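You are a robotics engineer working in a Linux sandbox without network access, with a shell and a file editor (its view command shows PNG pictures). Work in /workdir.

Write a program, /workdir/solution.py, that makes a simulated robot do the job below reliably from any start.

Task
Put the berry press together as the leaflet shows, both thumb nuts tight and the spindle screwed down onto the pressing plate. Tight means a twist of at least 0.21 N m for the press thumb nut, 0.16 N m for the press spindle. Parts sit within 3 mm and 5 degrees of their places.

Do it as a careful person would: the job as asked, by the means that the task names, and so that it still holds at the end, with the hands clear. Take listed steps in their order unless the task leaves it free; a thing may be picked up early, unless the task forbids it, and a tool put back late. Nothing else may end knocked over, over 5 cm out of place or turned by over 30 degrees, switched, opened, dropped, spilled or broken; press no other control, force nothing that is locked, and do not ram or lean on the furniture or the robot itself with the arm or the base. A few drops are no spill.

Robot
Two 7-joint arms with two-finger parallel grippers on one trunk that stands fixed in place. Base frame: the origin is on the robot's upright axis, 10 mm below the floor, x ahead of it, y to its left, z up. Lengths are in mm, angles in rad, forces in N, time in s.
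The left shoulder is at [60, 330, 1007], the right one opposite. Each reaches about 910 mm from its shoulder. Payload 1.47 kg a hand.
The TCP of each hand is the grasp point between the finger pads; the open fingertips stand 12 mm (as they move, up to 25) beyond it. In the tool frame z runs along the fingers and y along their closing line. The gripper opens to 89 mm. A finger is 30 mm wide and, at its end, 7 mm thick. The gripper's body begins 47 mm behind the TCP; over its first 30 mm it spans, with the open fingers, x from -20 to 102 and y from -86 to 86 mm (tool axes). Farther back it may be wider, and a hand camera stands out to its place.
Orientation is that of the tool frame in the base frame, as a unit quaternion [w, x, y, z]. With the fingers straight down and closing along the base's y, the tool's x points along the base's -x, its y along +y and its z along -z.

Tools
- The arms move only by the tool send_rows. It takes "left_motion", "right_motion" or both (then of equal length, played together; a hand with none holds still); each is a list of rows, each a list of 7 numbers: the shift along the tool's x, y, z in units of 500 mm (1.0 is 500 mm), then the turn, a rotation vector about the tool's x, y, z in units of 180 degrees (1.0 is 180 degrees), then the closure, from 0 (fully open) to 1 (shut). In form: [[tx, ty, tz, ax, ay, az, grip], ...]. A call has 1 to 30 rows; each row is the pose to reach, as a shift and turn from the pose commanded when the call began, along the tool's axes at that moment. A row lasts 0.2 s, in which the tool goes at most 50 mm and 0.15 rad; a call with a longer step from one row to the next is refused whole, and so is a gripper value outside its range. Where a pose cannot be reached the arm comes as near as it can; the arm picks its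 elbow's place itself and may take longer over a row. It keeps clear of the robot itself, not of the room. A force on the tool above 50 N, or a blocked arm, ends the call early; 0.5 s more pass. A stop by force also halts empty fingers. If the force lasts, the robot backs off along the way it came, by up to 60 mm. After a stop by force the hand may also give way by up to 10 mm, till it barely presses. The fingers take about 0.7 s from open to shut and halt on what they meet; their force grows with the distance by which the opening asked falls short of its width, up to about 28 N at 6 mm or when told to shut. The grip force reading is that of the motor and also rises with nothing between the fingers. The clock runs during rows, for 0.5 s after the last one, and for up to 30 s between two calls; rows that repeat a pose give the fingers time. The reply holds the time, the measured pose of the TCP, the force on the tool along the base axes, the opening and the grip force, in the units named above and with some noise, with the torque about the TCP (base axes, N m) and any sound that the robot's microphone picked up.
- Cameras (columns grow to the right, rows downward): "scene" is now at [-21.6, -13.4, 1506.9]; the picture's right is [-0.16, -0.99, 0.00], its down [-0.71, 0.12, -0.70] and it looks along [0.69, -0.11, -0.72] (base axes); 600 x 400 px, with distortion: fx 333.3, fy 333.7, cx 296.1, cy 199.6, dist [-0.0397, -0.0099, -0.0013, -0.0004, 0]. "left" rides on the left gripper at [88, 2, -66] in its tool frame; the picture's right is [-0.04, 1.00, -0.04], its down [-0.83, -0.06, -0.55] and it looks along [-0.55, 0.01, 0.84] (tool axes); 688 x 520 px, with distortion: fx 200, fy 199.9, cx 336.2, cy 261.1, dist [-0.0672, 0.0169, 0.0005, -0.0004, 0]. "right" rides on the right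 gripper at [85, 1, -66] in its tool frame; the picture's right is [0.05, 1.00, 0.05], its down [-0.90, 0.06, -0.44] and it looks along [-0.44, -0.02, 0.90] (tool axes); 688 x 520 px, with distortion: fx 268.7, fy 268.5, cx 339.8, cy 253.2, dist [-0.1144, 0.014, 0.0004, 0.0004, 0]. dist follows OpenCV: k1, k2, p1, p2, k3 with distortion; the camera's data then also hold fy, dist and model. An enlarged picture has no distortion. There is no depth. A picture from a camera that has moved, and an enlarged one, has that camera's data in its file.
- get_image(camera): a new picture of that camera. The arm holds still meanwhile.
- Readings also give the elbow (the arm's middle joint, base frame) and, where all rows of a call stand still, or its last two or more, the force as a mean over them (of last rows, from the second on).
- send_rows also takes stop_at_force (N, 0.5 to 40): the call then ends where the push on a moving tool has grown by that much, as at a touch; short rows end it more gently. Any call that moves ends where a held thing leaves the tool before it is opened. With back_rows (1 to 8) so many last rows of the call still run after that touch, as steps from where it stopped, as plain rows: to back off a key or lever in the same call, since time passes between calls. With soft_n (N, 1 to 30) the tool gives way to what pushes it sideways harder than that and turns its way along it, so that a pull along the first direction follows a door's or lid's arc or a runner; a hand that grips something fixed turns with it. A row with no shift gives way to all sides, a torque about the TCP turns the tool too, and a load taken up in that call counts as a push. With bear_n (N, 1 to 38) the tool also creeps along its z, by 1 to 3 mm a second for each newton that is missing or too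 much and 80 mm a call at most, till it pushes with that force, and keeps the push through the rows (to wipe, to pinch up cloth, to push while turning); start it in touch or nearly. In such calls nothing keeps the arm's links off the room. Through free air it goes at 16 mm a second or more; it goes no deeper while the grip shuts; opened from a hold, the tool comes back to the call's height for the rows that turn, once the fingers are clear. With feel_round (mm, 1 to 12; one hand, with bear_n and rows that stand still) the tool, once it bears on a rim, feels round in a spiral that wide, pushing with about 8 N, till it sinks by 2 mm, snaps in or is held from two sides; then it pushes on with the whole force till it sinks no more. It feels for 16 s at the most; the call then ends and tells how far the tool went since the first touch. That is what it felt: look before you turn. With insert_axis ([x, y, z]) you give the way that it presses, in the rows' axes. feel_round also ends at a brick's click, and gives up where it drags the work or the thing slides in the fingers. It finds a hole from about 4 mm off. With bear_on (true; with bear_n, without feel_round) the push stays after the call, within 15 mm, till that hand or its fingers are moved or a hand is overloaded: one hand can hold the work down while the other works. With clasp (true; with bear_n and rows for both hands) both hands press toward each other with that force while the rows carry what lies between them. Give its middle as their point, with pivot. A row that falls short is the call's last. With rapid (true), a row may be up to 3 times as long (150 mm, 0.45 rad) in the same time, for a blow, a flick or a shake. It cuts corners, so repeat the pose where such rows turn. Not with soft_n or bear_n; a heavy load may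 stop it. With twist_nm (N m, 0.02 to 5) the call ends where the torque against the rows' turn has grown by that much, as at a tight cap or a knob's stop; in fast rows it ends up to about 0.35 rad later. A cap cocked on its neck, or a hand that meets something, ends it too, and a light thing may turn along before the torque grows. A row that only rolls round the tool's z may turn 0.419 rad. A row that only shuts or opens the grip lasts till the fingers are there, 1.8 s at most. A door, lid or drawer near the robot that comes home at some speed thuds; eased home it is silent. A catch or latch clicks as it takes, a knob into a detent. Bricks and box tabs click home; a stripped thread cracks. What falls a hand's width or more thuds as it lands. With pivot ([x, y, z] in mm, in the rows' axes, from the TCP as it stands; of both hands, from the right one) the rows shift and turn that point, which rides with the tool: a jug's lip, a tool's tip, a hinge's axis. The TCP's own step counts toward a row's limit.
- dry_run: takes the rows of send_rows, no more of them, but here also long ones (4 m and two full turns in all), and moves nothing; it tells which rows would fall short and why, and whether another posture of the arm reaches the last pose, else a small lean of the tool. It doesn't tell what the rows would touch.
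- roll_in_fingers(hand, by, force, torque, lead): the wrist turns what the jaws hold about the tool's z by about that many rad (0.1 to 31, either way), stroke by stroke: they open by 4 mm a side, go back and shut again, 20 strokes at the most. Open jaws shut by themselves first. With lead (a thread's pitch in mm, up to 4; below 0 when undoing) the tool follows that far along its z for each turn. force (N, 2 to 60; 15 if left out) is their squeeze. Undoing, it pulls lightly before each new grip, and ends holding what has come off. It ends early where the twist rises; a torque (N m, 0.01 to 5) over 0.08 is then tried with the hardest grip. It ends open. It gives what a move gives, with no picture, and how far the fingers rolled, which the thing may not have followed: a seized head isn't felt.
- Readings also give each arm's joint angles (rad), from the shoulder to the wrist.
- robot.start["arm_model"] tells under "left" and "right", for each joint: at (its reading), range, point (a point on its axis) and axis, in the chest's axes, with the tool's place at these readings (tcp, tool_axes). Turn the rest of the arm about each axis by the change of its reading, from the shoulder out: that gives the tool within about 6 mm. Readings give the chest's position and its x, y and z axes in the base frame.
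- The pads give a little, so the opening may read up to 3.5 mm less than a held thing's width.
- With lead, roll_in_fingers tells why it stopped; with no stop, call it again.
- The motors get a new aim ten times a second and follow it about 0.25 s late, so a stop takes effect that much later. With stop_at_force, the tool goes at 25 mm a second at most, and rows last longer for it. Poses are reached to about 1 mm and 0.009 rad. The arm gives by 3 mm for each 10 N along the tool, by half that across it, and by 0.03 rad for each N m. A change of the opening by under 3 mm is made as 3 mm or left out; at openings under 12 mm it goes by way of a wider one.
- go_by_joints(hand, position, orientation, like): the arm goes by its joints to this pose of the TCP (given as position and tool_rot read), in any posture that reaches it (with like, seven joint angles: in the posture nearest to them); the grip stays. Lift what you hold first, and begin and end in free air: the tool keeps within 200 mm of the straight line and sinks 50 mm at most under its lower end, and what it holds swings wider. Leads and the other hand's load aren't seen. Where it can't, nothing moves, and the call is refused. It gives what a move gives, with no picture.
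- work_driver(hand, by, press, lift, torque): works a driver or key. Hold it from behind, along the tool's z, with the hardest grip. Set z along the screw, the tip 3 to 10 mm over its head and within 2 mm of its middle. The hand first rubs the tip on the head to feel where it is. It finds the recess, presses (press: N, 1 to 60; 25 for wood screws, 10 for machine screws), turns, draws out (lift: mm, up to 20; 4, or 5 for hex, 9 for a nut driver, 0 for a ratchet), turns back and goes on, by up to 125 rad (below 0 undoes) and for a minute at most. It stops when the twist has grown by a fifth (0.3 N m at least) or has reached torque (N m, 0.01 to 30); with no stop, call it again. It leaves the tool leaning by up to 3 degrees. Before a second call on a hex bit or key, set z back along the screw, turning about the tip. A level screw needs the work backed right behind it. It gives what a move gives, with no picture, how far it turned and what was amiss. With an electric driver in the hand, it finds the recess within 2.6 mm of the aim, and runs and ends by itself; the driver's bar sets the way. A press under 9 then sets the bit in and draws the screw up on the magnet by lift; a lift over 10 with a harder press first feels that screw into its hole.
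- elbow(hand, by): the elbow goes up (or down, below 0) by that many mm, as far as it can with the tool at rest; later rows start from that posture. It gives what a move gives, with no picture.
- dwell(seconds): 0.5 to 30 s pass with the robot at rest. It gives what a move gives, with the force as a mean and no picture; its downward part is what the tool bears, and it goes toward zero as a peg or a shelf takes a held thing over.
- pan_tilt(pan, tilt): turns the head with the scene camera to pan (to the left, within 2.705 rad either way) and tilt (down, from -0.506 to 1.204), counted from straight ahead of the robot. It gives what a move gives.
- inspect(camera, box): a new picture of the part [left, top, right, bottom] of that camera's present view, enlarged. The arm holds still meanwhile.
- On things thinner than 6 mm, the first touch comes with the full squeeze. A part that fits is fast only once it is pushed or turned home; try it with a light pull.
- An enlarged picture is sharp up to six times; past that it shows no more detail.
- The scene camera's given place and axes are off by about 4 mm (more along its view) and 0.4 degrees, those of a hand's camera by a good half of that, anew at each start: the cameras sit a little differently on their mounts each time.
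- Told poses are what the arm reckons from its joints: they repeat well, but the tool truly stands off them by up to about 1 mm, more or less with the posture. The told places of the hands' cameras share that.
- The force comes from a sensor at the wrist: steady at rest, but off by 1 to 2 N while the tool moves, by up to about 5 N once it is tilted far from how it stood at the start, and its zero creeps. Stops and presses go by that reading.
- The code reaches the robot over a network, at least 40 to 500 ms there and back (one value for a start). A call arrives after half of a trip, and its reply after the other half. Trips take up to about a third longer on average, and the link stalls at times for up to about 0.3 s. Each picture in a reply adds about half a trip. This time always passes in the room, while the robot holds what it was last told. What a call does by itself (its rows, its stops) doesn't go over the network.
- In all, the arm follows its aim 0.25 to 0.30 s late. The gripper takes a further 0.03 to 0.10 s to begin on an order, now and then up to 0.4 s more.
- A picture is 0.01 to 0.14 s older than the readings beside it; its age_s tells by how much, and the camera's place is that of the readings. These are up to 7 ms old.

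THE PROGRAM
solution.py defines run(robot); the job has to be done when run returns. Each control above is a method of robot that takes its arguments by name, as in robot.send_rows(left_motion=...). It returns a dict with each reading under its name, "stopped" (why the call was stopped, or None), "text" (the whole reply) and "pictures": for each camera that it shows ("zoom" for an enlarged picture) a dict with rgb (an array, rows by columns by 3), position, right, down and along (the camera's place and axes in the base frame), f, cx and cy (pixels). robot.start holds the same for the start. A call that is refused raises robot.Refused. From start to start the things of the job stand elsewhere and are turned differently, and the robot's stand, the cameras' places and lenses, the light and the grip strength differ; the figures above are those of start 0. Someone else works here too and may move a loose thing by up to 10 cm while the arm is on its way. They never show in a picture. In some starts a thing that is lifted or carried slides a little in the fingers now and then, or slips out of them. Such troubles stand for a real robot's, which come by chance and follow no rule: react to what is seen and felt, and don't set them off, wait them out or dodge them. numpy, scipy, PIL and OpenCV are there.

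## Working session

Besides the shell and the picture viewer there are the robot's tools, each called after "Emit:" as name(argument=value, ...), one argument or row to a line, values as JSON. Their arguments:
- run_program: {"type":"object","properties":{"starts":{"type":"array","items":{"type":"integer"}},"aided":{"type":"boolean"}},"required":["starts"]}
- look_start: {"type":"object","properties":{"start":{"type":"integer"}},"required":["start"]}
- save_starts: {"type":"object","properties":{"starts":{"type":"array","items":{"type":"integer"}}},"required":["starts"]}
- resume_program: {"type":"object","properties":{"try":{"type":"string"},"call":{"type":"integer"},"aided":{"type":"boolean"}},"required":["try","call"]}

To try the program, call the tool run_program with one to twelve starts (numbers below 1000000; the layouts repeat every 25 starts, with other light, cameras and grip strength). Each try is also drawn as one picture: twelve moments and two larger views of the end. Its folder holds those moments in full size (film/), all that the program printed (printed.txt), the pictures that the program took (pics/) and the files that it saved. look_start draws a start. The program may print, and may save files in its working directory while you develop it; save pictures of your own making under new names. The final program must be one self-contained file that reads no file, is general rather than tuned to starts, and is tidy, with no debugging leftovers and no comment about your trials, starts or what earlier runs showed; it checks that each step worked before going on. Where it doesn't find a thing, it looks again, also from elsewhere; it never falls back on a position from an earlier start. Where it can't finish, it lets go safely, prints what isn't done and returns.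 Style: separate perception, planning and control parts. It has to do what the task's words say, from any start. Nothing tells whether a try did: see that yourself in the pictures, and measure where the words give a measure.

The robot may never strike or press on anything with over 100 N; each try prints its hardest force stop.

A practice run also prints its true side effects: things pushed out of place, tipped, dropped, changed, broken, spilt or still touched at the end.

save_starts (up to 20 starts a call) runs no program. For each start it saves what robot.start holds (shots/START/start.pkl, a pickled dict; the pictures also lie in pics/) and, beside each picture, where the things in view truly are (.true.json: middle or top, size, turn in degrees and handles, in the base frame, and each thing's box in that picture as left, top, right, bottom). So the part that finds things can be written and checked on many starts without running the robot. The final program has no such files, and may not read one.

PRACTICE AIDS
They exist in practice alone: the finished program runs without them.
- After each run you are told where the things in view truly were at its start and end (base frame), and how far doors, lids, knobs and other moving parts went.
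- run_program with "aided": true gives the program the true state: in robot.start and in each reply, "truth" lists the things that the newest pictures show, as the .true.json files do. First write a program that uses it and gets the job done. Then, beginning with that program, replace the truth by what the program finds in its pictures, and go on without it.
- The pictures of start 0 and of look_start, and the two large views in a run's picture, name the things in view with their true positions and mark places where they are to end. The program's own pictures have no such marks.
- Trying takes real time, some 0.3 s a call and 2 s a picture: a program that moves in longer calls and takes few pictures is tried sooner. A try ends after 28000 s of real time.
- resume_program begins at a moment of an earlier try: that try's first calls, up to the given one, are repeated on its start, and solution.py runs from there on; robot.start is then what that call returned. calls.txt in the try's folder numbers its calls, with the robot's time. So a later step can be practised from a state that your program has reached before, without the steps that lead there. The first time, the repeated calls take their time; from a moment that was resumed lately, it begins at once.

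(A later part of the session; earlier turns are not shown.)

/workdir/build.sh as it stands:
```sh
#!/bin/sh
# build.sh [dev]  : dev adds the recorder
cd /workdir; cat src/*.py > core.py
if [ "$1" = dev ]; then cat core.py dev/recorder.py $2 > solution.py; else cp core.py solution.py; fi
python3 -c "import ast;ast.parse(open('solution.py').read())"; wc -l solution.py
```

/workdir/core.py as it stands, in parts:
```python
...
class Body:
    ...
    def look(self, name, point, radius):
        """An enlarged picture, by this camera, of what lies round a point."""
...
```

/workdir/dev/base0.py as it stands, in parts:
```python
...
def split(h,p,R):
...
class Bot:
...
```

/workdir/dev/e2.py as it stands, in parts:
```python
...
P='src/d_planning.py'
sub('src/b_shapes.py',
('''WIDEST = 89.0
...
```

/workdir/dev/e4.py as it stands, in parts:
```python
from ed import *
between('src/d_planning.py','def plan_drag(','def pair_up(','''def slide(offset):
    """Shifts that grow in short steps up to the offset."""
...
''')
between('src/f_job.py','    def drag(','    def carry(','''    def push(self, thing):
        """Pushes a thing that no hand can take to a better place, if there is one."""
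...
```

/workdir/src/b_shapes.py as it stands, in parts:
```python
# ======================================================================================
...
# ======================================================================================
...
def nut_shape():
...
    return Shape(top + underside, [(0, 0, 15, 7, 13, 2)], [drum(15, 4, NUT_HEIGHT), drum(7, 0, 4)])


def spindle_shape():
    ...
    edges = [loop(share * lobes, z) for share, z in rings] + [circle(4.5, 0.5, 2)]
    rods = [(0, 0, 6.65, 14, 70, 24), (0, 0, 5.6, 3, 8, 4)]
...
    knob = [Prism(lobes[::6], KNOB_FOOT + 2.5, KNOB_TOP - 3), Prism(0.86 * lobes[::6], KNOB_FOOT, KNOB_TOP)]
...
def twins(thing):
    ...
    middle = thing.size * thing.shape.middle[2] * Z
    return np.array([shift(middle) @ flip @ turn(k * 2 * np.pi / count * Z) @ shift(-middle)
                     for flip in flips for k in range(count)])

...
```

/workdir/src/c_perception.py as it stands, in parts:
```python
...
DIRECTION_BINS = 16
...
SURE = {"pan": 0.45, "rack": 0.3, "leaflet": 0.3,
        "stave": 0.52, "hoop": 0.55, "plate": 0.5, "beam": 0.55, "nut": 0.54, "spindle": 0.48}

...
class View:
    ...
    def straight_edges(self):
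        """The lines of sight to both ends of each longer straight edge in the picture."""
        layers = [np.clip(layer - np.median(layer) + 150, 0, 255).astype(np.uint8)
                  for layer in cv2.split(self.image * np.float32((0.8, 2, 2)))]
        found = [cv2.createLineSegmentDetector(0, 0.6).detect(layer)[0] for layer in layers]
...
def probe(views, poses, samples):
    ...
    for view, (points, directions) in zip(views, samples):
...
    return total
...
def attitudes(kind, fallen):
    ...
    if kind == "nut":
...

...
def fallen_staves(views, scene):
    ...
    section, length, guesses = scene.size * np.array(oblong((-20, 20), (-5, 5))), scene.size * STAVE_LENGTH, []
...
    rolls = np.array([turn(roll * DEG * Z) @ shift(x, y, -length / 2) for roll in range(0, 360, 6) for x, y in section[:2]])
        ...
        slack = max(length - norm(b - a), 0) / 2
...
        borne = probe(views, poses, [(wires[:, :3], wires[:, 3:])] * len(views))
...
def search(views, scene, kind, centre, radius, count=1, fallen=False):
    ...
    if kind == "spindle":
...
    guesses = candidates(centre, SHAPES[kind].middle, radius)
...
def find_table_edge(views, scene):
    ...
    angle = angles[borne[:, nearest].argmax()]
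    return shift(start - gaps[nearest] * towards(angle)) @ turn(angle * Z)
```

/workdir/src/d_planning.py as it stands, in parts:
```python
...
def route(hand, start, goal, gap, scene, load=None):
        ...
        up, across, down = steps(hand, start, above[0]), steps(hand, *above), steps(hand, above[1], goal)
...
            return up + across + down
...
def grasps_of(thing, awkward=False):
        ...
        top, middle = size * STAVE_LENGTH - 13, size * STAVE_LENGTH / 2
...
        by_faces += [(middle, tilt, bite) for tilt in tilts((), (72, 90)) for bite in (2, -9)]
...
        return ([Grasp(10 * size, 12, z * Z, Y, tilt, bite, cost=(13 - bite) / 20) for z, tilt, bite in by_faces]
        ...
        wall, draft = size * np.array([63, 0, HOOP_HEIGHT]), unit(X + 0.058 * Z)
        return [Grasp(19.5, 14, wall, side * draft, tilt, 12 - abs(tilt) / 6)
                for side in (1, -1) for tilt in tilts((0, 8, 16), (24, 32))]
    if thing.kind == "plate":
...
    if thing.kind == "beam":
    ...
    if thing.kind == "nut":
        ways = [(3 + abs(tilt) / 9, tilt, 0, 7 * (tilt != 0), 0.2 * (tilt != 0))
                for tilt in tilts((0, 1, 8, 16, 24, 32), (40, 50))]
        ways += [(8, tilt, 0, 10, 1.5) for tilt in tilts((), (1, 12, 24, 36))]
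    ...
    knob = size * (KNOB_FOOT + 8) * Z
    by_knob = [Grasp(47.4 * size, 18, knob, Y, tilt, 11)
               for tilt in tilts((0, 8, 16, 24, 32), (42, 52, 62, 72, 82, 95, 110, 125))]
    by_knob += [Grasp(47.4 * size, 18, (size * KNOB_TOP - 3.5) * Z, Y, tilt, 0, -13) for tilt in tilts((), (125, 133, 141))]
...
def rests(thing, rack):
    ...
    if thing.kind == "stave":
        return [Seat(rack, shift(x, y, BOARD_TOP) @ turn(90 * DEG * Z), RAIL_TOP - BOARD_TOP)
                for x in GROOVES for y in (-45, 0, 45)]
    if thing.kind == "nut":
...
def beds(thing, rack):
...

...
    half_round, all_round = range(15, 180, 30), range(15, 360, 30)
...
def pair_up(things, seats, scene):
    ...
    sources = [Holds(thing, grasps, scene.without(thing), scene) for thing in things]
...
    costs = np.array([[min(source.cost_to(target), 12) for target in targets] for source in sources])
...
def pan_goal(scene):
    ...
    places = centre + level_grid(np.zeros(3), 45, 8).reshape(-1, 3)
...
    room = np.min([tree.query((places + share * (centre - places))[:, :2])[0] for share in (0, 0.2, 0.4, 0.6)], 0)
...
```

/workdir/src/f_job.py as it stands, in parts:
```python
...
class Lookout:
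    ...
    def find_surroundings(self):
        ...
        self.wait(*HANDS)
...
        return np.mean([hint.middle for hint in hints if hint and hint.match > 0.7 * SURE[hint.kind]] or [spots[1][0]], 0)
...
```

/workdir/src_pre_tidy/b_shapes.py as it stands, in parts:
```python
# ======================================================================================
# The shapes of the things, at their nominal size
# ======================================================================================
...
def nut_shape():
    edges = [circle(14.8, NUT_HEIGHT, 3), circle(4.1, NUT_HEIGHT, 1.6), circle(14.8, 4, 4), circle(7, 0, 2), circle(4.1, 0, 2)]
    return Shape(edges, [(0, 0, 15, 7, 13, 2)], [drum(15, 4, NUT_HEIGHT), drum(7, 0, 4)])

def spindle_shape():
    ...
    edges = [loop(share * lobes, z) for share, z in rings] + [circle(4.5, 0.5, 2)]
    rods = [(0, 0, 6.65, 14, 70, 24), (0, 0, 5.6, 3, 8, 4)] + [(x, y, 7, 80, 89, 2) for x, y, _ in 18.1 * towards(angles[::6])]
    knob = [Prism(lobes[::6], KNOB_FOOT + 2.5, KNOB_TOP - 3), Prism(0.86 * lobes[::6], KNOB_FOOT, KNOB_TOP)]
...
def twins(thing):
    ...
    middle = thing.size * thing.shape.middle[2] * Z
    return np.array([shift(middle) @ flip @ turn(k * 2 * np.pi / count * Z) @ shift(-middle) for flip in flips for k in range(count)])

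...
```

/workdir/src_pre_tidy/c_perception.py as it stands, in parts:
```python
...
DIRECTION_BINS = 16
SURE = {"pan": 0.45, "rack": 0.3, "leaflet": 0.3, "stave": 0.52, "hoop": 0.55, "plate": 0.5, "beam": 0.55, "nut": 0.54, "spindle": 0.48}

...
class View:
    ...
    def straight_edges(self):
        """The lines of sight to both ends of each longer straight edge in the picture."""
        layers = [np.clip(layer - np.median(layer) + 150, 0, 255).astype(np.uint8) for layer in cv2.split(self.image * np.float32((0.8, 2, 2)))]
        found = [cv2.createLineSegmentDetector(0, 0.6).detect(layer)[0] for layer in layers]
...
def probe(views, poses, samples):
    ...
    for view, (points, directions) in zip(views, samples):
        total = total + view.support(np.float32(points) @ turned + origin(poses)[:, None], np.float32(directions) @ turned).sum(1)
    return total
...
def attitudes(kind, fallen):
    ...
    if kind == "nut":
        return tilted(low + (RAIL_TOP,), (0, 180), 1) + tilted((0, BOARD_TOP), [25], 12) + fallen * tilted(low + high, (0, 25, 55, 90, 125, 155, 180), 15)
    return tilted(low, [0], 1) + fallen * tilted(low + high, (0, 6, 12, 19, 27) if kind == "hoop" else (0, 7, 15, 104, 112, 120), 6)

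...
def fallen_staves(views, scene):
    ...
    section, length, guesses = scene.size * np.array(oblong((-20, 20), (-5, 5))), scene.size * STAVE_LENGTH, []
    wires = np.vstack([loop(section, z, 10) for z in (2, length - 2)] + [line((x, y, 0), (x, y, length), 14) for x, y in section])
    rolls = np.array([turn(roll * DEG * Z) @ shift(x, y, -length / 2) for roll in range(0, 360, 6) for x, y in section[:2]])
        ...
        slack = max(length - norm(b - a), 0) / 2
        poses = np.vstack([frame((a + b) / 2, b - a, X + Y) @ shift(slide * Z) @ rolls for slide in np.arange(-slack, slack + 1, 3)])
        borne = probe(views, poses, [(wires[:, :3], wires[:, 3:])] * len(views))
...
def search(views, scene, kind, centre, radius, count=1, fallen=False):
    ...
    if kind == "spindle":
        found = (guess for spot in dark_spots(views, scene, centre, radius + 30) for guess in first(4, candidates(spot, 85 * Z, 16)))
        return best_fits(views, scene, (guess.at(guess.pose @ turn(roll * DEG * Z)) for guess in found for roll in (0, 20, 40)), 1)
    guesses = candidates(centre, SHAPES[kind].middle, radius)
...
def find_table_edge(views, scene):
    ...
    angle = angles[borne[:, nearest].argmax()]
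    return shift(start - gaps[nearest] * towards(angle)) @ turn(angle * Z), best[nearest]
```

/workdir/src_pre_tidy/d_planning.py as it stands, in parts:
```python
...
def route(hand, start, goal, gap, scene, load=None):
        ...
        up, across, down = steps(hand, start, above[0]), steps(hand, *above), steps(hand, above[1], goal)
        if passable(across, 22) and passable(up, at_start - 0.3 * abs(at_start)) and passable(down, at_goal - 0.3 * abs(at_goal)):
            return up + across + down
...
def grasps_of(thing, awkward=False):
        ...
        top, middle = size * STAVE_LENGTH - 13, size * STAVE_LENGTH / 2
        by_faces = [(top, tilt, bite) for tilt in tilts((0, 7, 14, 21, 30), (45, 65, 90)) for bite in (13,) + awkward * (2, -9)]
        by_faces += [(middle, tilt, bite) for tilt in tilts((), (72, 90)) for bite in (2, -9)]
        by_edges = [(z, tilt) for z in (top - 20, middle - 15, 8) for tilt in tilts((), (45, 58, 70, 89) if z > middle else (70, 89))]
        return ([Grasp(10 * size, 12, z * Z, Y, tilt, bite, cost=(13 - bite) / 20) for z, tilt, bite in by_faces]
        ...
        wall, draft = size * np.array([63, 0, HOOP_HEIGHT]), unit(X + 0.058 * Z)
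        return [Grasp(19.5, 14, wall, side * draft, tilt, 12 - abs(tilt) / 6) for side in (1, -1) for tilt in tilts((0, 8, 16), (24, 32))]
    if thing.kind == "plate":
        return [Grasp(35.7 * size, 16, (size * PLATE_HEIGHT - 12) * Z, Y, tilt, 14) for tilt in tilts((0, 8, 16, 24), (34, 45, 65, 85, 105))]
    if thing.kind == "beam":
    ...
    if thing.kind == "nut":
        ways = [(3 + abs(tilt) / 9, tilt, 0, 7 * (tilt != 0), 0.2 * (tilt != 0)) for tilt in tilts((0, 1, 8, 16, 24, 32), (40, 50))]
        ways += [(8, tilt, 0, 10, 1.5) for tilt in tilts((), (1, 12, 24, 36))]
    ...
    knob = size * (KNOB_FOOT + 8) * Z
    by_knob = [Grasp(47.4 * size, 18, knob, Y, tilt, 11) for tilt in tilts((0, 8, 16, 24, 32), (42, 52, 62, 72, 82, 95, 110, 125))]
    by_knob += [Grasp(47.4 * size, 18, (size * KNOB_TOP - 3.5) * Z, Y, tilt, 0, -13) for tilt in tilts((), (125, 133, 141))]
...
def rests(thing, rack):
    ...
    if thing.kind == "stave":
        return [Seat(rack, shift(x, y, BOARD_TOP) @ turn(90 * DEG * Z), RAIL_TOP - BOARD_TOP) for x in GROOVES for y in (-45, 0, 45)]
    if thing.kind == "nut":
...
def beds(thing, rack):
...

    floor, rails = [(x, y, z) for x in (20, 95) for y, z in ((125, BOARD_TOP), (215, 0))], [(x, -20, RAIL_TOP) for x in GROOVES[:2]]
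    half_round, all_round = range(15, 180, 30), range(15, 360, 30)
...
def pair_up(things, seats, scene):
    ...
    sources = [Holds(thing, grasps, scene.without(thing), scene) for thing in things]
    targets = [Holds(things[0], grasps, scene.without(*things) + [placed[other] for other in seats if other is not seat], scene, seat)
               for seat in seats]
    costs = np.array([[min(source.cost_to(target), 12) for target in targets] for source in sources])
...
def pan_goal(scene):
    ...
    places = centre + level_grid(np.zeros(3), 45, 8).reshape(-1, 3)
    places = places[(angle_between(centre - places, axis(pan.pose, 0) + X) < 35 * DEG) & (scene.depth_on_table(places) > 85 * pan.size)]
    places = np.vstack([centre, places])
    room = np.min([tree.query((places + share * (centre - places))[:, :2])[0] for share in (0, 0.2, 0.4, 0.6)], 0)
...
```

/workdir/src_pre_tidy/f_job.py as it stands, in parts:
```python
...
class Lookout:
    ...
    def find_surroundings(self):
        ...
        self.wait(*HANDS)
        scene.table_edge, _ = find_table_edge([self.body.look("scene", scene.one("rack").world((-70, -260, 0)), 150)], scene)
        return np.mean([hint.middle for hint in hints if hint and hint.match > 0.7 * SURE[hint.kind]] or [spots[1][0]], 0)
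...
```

```bash
cd /workdir && cp -r src src_pre_tidy && cd dev && python3 - <<'E'
from ed import *
sub('src/b_shapes.py',
('''    return np.array([shift(middle) @ flip @ turn(k * 2 * np.pi / count * Z) @ shift(-middle) for flip in flips for k in range(count)])''',
'''    return np.array([shift(middle) @ flip @ turn(k * 2 * np.pi / count * Z) @ shift(-middle)
                     for flip in flips for k in range(count)])'''),
('''    edges = [circle(14.8, NUT_HEIGHT, 3), circle(4.1, NUT_HEIGHT, 1.6), circle(14.8, 4, 4), circle(7, 0, 2), circle(4.1, 0, 2)]
    return Shape(edges, [(0, 0, 15''',
'''    top = [circle(14.8, NUT_HEIGHT, 3), circle(4.1, NUT_HEIGHT, 1.6)]
    underside = [circle(14.8, 4, 4), circle(7, 0, 2), circle(4.1, 0, 2)]
    return Shape(top + underside, [(0, 0, 15'''),
('''    rods = [(0, 0, 6.65, 14, 70, 24), (0, 0, 5.6, 3, 8, 4)] + [(x, y, 7, 80, 89, 2) for x, y, _ in 18.1 * towards(angles[::6])]''',
'''    rods = [(0, 0, 6.65, 14, 70, 24), (0, 0, 5.6, 3, 8, 4)]
    rods += [(x, y, 7, 80, 89, 2) for x, y, _ in 18.1 * towards(angles[::6])]'''),
("# The shapes of the things, at their nominal size", "# Shapes: the things at their nominal size, the scene that they make up, and the robot"),
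)
sub('src/c_perception.py',
('''SURE = {"pan": 0.45, "rack": 0.3, "leaflet": 0.3, "stave": 0.52, "hoop": 0.55, "plate": 0.5, "beam": 0.55, "nut": 0.54, "spindle": 0.48}''',
'''# The share of a thing's edges that has to be found before the thing is believed.
SURE = {"pan": 0.45, "rack": 0.3, "leaflet": 0.3,
        "stave": 0.52, "hoop": 0.55, "plate": 0.5, "beam": 0.55, "nut": 0.54, "spindle": 0.48}'''),
('''        layers = [np.clip(layer - np.median(layer) + 150, 0, 255).astype(np.uint8) for layer in cv2.split(self.image * np.float32((0.8, 2, 2)))]''',
'''        layers = [np.clip(layer - np.median(layer) + 150, 0, 255).astype(np.uint8)
                  for layer in cv2.split(self.image * np.float32((0.8, 2, 2)))]'''),
('''        total = total + view.support(np.float32(points) @ turned + origin(poses)[:, None], np.float32(directions) @ turned).sum(1)''',
'''        placed = np.float32(points) @ turned + origin(poses)[:, None]
        total = total + view.support(placed, np.float32(directions) @ turned).sum(1)'''),
('''        return tilted(low + (RAIL_TOP,), (0, 180), 1) + tilted((0, BOARD_TOP), [25], 12) + fallen * tilted(low + high, (0, 25, 55, 90, 125, 155, 180), 15)
    return tilted(low, [0], 1) + fallen * tilted(low + high, (0, 6, 12, 19, 27) if kind == "hoop" else (0, 7, 15, 104, 112, 120), 6)''',
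'''        resting = tilted(low + (RAIL_TOP,), (0, 180), 1) + tilted((0, BOARD_TOP), [25], 12)
        return resting + fallen * tilted(low + high, (0, 25, 55, 90, 125, 155, 180), 15)
    slopes = (0, 6, 12, 19, 27) if kind == "hoop" else (0, 7, 15, 104, 112, 120)
    return tilted(low, [0], 1) + fallen * tilted(low + high, slopes, 6)'''),
('''    wires = np.vstack([loop(section, z, 10) for z in (2, length - 2)] + [line((x, y, 0), (x, y, length), 14) for x, y in section])''',
'''    ends = [loop(section, z, 10) for z in (2, length - 2)]
    wires = np.vstack(ends + [line((x, y, 0), (x, y, length), 14) for x, y in section])'''),
('''        poses = np.vstack([frame((a + b) / 2, b - a, X + Y) @ shift(slide * Z) @ rolls for slide in np.arange(-slack, slack + 1, 3)])''',
'''        on_edge = frame((a + b) / 2, b - a, X + Y)
        poses = np.vstack([on_edge @ shift(along * Z) @ rolls for along in np.arange(-slack, slack + 1, 3)])'''),
('''        found = (guess for spot in dark_spots(views, scene, centre, radius + 30) for guess in first(4, candidates(spot, 85 * Z, 16)))
        return best_fits(views, scene, (guess.at(guess.pose @ turn(roll * DEG * Z)) for guess in found for roll in (0, 20, 40)), 1)''',
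'''        spots = dark_spots(views, scene, centre, radius + 30)
        found = (guess for spot in spots for guess in first(4, candidates(spot, (KNOB_FOOT + KNOB_TOP) / 2 * Z, 16)))
        rolled = (guess.at(guess.pose @ turn(roll * DEG * Z)) for guess in found for roll in (0, 20, 40))
        return best_fits(views, scene, rolled, 1)'''),
('''    return shift(start - gaps[nearest] * towards(angle)) @ turn(angle * Z), best[nearest]''',
'''    return shift(start - gaps[nearest] * towards(angle)) @ turn(angle * Z)'''),
)
sub('src/f_job.py',
('''        scene.table_edge, _ = find_table_edge([self.body.look("scene", scene.one("rack").world((-70, -260, 0)), 150)], scene)''',
'''        front = self.body.look("scene", scene.one("rack").world((-70, -260, 0)), 150)
        scene.table_edge = find_table_edge([front], scene)'''))
sub('src/d_planning.py',
('''        if passable(across, 22) and passable(up, at_start - 0.3 * abs(at_start)) and passable(down, at_goal - 0.3 * abs(at_goal)):''',
'''        if (passable(across, 22) and passable(up, at_start - 0.3 * abs(at_start))
                and passable(down, at_goal - 0.3 * abs(at_goal))):'''),
('''        by_edges = [(z, tilt) for z in (top - 20, middle - 15, 8) for tilt in tilts((), (45, 58, 70, 89) if z > middle else (70, 89))]''',
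'''        by_edges = [(top - 20, tilt) for tilt in tilts((), (45, 58, 70, 89))]
        by_edges += [(z, tilt) for z in (middle - 15, 8) for tilt in tilts((), (70, 89))]'''),
('''        by_faces = [(top, tilt, bite) for tilt in tilts((0, 7, 14, 21, 30), (45, 65, 90)) for bite in (13,) + awkward * (2, -9)]''',
'''        bites = (13,) + awkward * (2, -9)
        by_faces = [(top, tilt, bite) for tilt in tilts((0, 7, 14, 21, 30), (45, 65, 90)) for bite in bites]'''),
('''        return [Grasp(19.5, 14, wall, side * draft, tilt, 12 - abs(tilt) / 6) for side in (1, -1) for tilt in tilts((0, 8, 16), (24, 32))]''',
'''        return [Grasp(19.5, 14, wall, side * draft, tilt, 12 - abs(tilt) / 6)
                for side in (1, -1) for tilt in tilts((0, 8, 16), (24, 32))]'''),
('''        return [Grasp(35.7 * size, 16, (size * PLATE_HEIGHT - 12) * Z, Y, tilt, 14) for tilt in tilts((0, 8, 16, 24), (34, 45, 65, 85, 105))]''',
'''        stem = (size * PLATE_HEIGHT - 12) * Z
        return [Grasp(35.7 * size, 16, stem, Y, tilt, 14) for tilt in tilts((0, 8, 16, 24), (34, 45, 65, 85, 105))]'''),
('''        ways = [(3 + abs(tilt) / 9, tilt, 0, 7 * (tilt != 0), 0.2 * (tilt != 0)) for tilt in tilts((0, 1, 8, 16, 24, 32), (40, 50))]''',
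'''        ways = [(3 + abs(tilt) / 9, tilt, 0, 7 * (tilt != 0), 0.2 * (tilt != 0))
                for tilt in tilts((0, 1, 8, 16, 24, 32), (40, 50))]'''),
('''    by_knob = [Grasp(47.4 * size, 18, knob, Y, tilt, 11) for tilt in tilts((0, 8, 16, 24, 32), (42, 52, 62, 72, 82, 95, 110, 125))]''',
'''    by_knob = [Grasp(47.4 * size, 18, knob, Y, tilt, 11)
               for tilt in tilts((0, 8, 16, 24, 32), (42, 52, 62, 72, 82, 95, 110, 125))]'''),
('''        return [Seat(rack, shift(x, y, BOARD_TOP) @ turn(90 * DEG * Z), RAIL_TOP - BOARD_TOP) for x in GROOVES for y in (-45, 0, 45)]''',
'''        return [Seat(rack, shift(x, y, BOARD_TOP) @ turn(90 * DEG * Z), RAIL_TOP - BOARD_TOP)
                for x in GROOVES for y in (-45, 0, 45)]'''),
('''    floor, rails = [(x, y, z) for x in (20, 95) for y, z in ((125, BOARD_TOP), (215, 0))], [(x, -20, RAIL_TOP) for x in GROOVES[:2]]''',
'''    floor = [(x, y, z) for x in (20, 95) for y, z in ((125, BOARD_TOP), (215, 0))]
    rails = [(x, -20, RAIL_TOP) for x in GROOVES[:2]]'''),
('''    targets = [Holds(things[0], grasps, scene.without(*things) + [placed[other] for other in seats if other is not seat], scene, seat)
               for seat in seats]''',
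'''    neighbours = {seat: [placed[other] for other in seats if other is not seat] for seat in seats}
    targets = [Holds(things[0], grasps, scene.without(*things) + neighbours[seat], scene, seat) for seat in seats]'''),
('''    places = places[(angle_between(centre - places, axis(pan.pose, 0) + X) < 35 * DEG) & (scene.depth_on_table(places) > 85 * pan.size)]
    places = np.vstack([centre, places])''',
'''    towable = angle_between(centre - places, axis(pan.pose, 0) + X) < 35 * DEG
    places = np.vstack([centre, places[towable & (scene.depth_on_table(places) > 85 * pan.size)]])'''),
)
E
cd /workdir; python3 - <<'E'
p='src/a_geometry.py'; s=open(p).read().rstrip('\n')+'\n'; open(p,'w').write(s)
E
grep -n "find_table_edge" dev/*.py; ./build.sh; cat dev/recorder.py; cat dev/p7.py
```

```text
dev/recorder.py:64:logged('find_table_edge', lambda r, *a: f'{origin(r[0])} {np.degrees(heading(axis(r[0],0))):.1f} {r[1]:.2f}')
1989 solution.py


# ---------------------------------------------------------------- dev recorder
import pickle, time, traceback, sys
np.set_printoptions(precision=1, suppress=True, linewidth=220)
NAMES = dict(pan='press pan', stave='basket stave', hoop='basket hoop', plate='pressing plate', beam='press beam', nut='press thumb nut', spindle='press spindle', rack='stave board')
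class R: n = 0; body = None; scene = None; truth = []; t0 = time.time(); log = None
def P(*a):
    print(f"[{R.n} {R.body.readings['time'] if R.body else 0:.0f}s]", *a, file=R.log, flush=True)
def desc(t):
    s = f"{t.kind} {t.middle} yaw {np.degrees(heading(axis(t.pose,0))):.1f} tilt {np.degrees(angle_between(axis(t.pose,2),Z)):.1f} s {t.size:.3f} m {t.match:.2f}/{t.seen}"
    c = [x for x in R.truth if x['name'] == NAMES.get(t.kind)]
    if c:
        x = min(c, key=lambda x: norm(x['centre'] - t.middle)); s += f" | err {t.middle - x['centre']} true yaw {x['yaw']} tilt {x['tilt']}"
    return s
_print = print
def print(*a, **k):
    _print(*a, **k)
    if 'file' not in k and R.log: P('PRINT', *a)
def where():
    return '>'.join(f.name for f in traceback.extract_stack() if f.name not in ('w', '_look', '_call', 'where', '<listcomp>', 'run', '<module>', '_run_code', '_run_module_as_main'))[-50:]
_call0 = Body.call
def _call(self, control, **a):
    R.body = self
    r = _call0(self, control, **a); R.n += 1; R.last = r
    if r.get('truth'): R.truth = r['truth']['things'] if isinstance(r['truth'], dict) else r['truth']
    if control != 'inspect':
        h = a.get('hand') or ('left' if 'left_motion' in a else 'right')
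        P('   ', control, h, len(a.get(h + '_motion', [])), {k: v for k, v in a.items() if 'motion' not in k and k != 'hand'} or '', r[h + '_position'], 'F', r[h + '_wrist_force'], 'gap', r[h + '_finger_gap'],
          'j567', r[h + '_joint angles'][4:], r.get('fingers rolled', ''), r['stopped'] or '', [l[:200] for l in r['text'].split('\n') if not l.startswith(('time', 'left_', 'right_', 'chest', 'head', 'left joints', 'right joints', 'fingers', 'strokes')) and l and not (r['stopped'] and r['stopped'] in l)] or '')
    return r
Body.call = _call
_send0 = Arm.send
def w(self, poses, **k):
    r = _send0(self, poses, **k); e = origin(self.pose - self.aim)
    if norm(e) > 2: P('      off aim', e, np.degrees(rotation_vector(self.pose @ inverse(self.aim))))
    return r
Arm.send = w
_look0 = Body.look
def _look(self, name, point, radius):
    v = _look0(self, name, point, radius); v.n = R.n
    pic = dict(R.last['pictures']['zoom']); pic['rgb'] = cv2.imencode('.png', pic['rgb'])[1]
    pickle.dump(dict(name=name, pic=pic, point=point, radius=radius, error=self.cameras[name].error, truth=R.truth, where=where(),
                     readings={k: x for k, x in self.readings.items() if k not in ('pictures', 'truth', 'arm_model')},
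                     things=[(t.kind, t.pose, t.size) for t in R.scene.things], table=R.scene.table, size=R.scene.size, edge=R.scene.table_edge), open(f'v{R.n:04d}.pkl', 'wb'))
    P('   look', name, np.array(point), radius, where())
    return v
Body.look = _look
def logged(name, show):
    f = globals()[name]
    def w(*a, **k):
        R.depth = getattr(R, 'depth', 0) + 1; t = time.process_time()
        try: r = f(*a, **k)
        finally: R.depth -= 1
        if not R.depth: P(name, f'{time.process_time() - t:.1f}s', show(r, *a, **k))
        return r
    globals()[name] = w
many = lambda ts: ''.join('\n        ' + desc(t) for t in ts)
logged('search', lambda r, v, sc, kind, *a, **k: f'{kind} {[x.n for x in v]}' + many(r))
logged('glimpse_pan', lambda r, *a: many(r))
logged('size_up_pan', lambda r, *a: many([r]))
logged('fit', lambda r, v, plays, *a, **k: f'{[x.n for x in v]}' + many(plays) + (''.join(f'\n        cam {c.name} {c.error[:3]} {c.error[3:]*1000}' for c in R.body.cameras.values()) if k.get('calibrate') else ''))
logged('refit', lambda r, v, t, plays, *a, **k: f'{[x.n for x in v]}' + many(plays))
logged('find_table_edge', lambda r, *a: f'{origin(r[0])} {np.degrees(heading(axis(r[0],0))):.1f} {r[1]:.2f}')
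logged('pan_goal', lambda r, *a: str(r))
logged('plan_move', lambda r, t, *a, **k: desc(t) + (f' -> {r.hand} tilt {r.grasp.tilt} w {r.grasp.width:.0f} goal {origin(r.seat.pose)} on {r.seat.base.kind}' if r else ' NONE'))
logged('plan_push', lambda r, t, *a: desc(t) + (f' -> {r[0]} {origin(r[1][0])} {origin(r[1][-1])} z {axis(r[1][0], 2)}' if r[0] else ' NONE'))
_scene0 = Scene.__init__
def _scene(self): _scene0(self); R.scene = self
Scene.__init__ = _scene
_run0 = run
def run(robot):
    R.log = open('log.txt', 'w')
    try: _run0(robot)
    except BaseException: P(traceback.format_exc()); print(traceback.format_exc()[-200:])
    try: R.body.look('scene', R.scene.one('pan').middle, 160); P('END', [(t['name'][-5:], t['centre'], t['yaw'], t['tilt']) for t in R.truth])
    except Exception: pass
    pickle.dump(dict(things=[(t.kind, t.pose, t.size) for t in R.scene.things], table=R.scene.table, size=R.scene.size, edge=R.scene.table_edge, errors={n: c.error for n, c in R.body.cameras.items()}), open('end.pkl', 'wb'))
    print(f'real {time.time() - R.t0:.0f}s cpu {time.process_time():.0f}s')
from p4 import *
for d in sorted(glob.glob('../runs/'+sys.argv[1])):
    r=Run(d[8:]); n=next(n for n in r.ns if 'take>measure' in r.rec(n)['where']); print(d[8:],end=' '); sim(r.scene(n))
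```

```bash
cd /workdir && sed -i "s|f'{origin(r\[0\])} {np.degrees(heading(axis(r\[0\],0))):.1f} {r\[1\]:.2f}')|f'{origin(r)} {np.degrees(heading(axis(r,0))):.1f}')|" dev/recorder.py && grep -n find_table_edge dev/recorder.py && ./build.sh dev && cd dev && timeout 560 python3 p7.py '030_start1[3478]' | cut -c1-400
```

```text
64:logged('find_table_edge', lambda r, *a: f'{origin(r)} {np.degrees(heading(axis(r,0))):.1f}')
2068 solution.py
030_start13 st:l7 st:l0 st:l0 st:l7 st:l0 st:r14 st:l0 st:r0 ho:r0 pl:r0 be:r0 nu:l16 nu:l0 screw r528 screw l561 sp:l-16 screw r573
030_start14 st:r0 st:r7 st:r0 st:r0 st:r0 st:r0 st:l0(rest) st:r0 st:r0 ho:r0 pl:r0 be:r0 nu:l16 nu:r16 screw r422 screw r511 spindle FAIL screw r483
030_start17 st:r7 st:l7 st:l0 st:r7 st:l7 st:r0 st:r0 st:r0 ho:r0 pl:r0 be:r0 nu:l8 nu:l32 screw r504 screw r584
030_start18 st:l14 st:l0 st:r7 st:l0 st:l0 st:l7 st:r7 st:r0 ho:r0 pl:r0 be:r0 nu:l8 nu:l24 screw r610 screw r504 sp:l-72 screw r570
```

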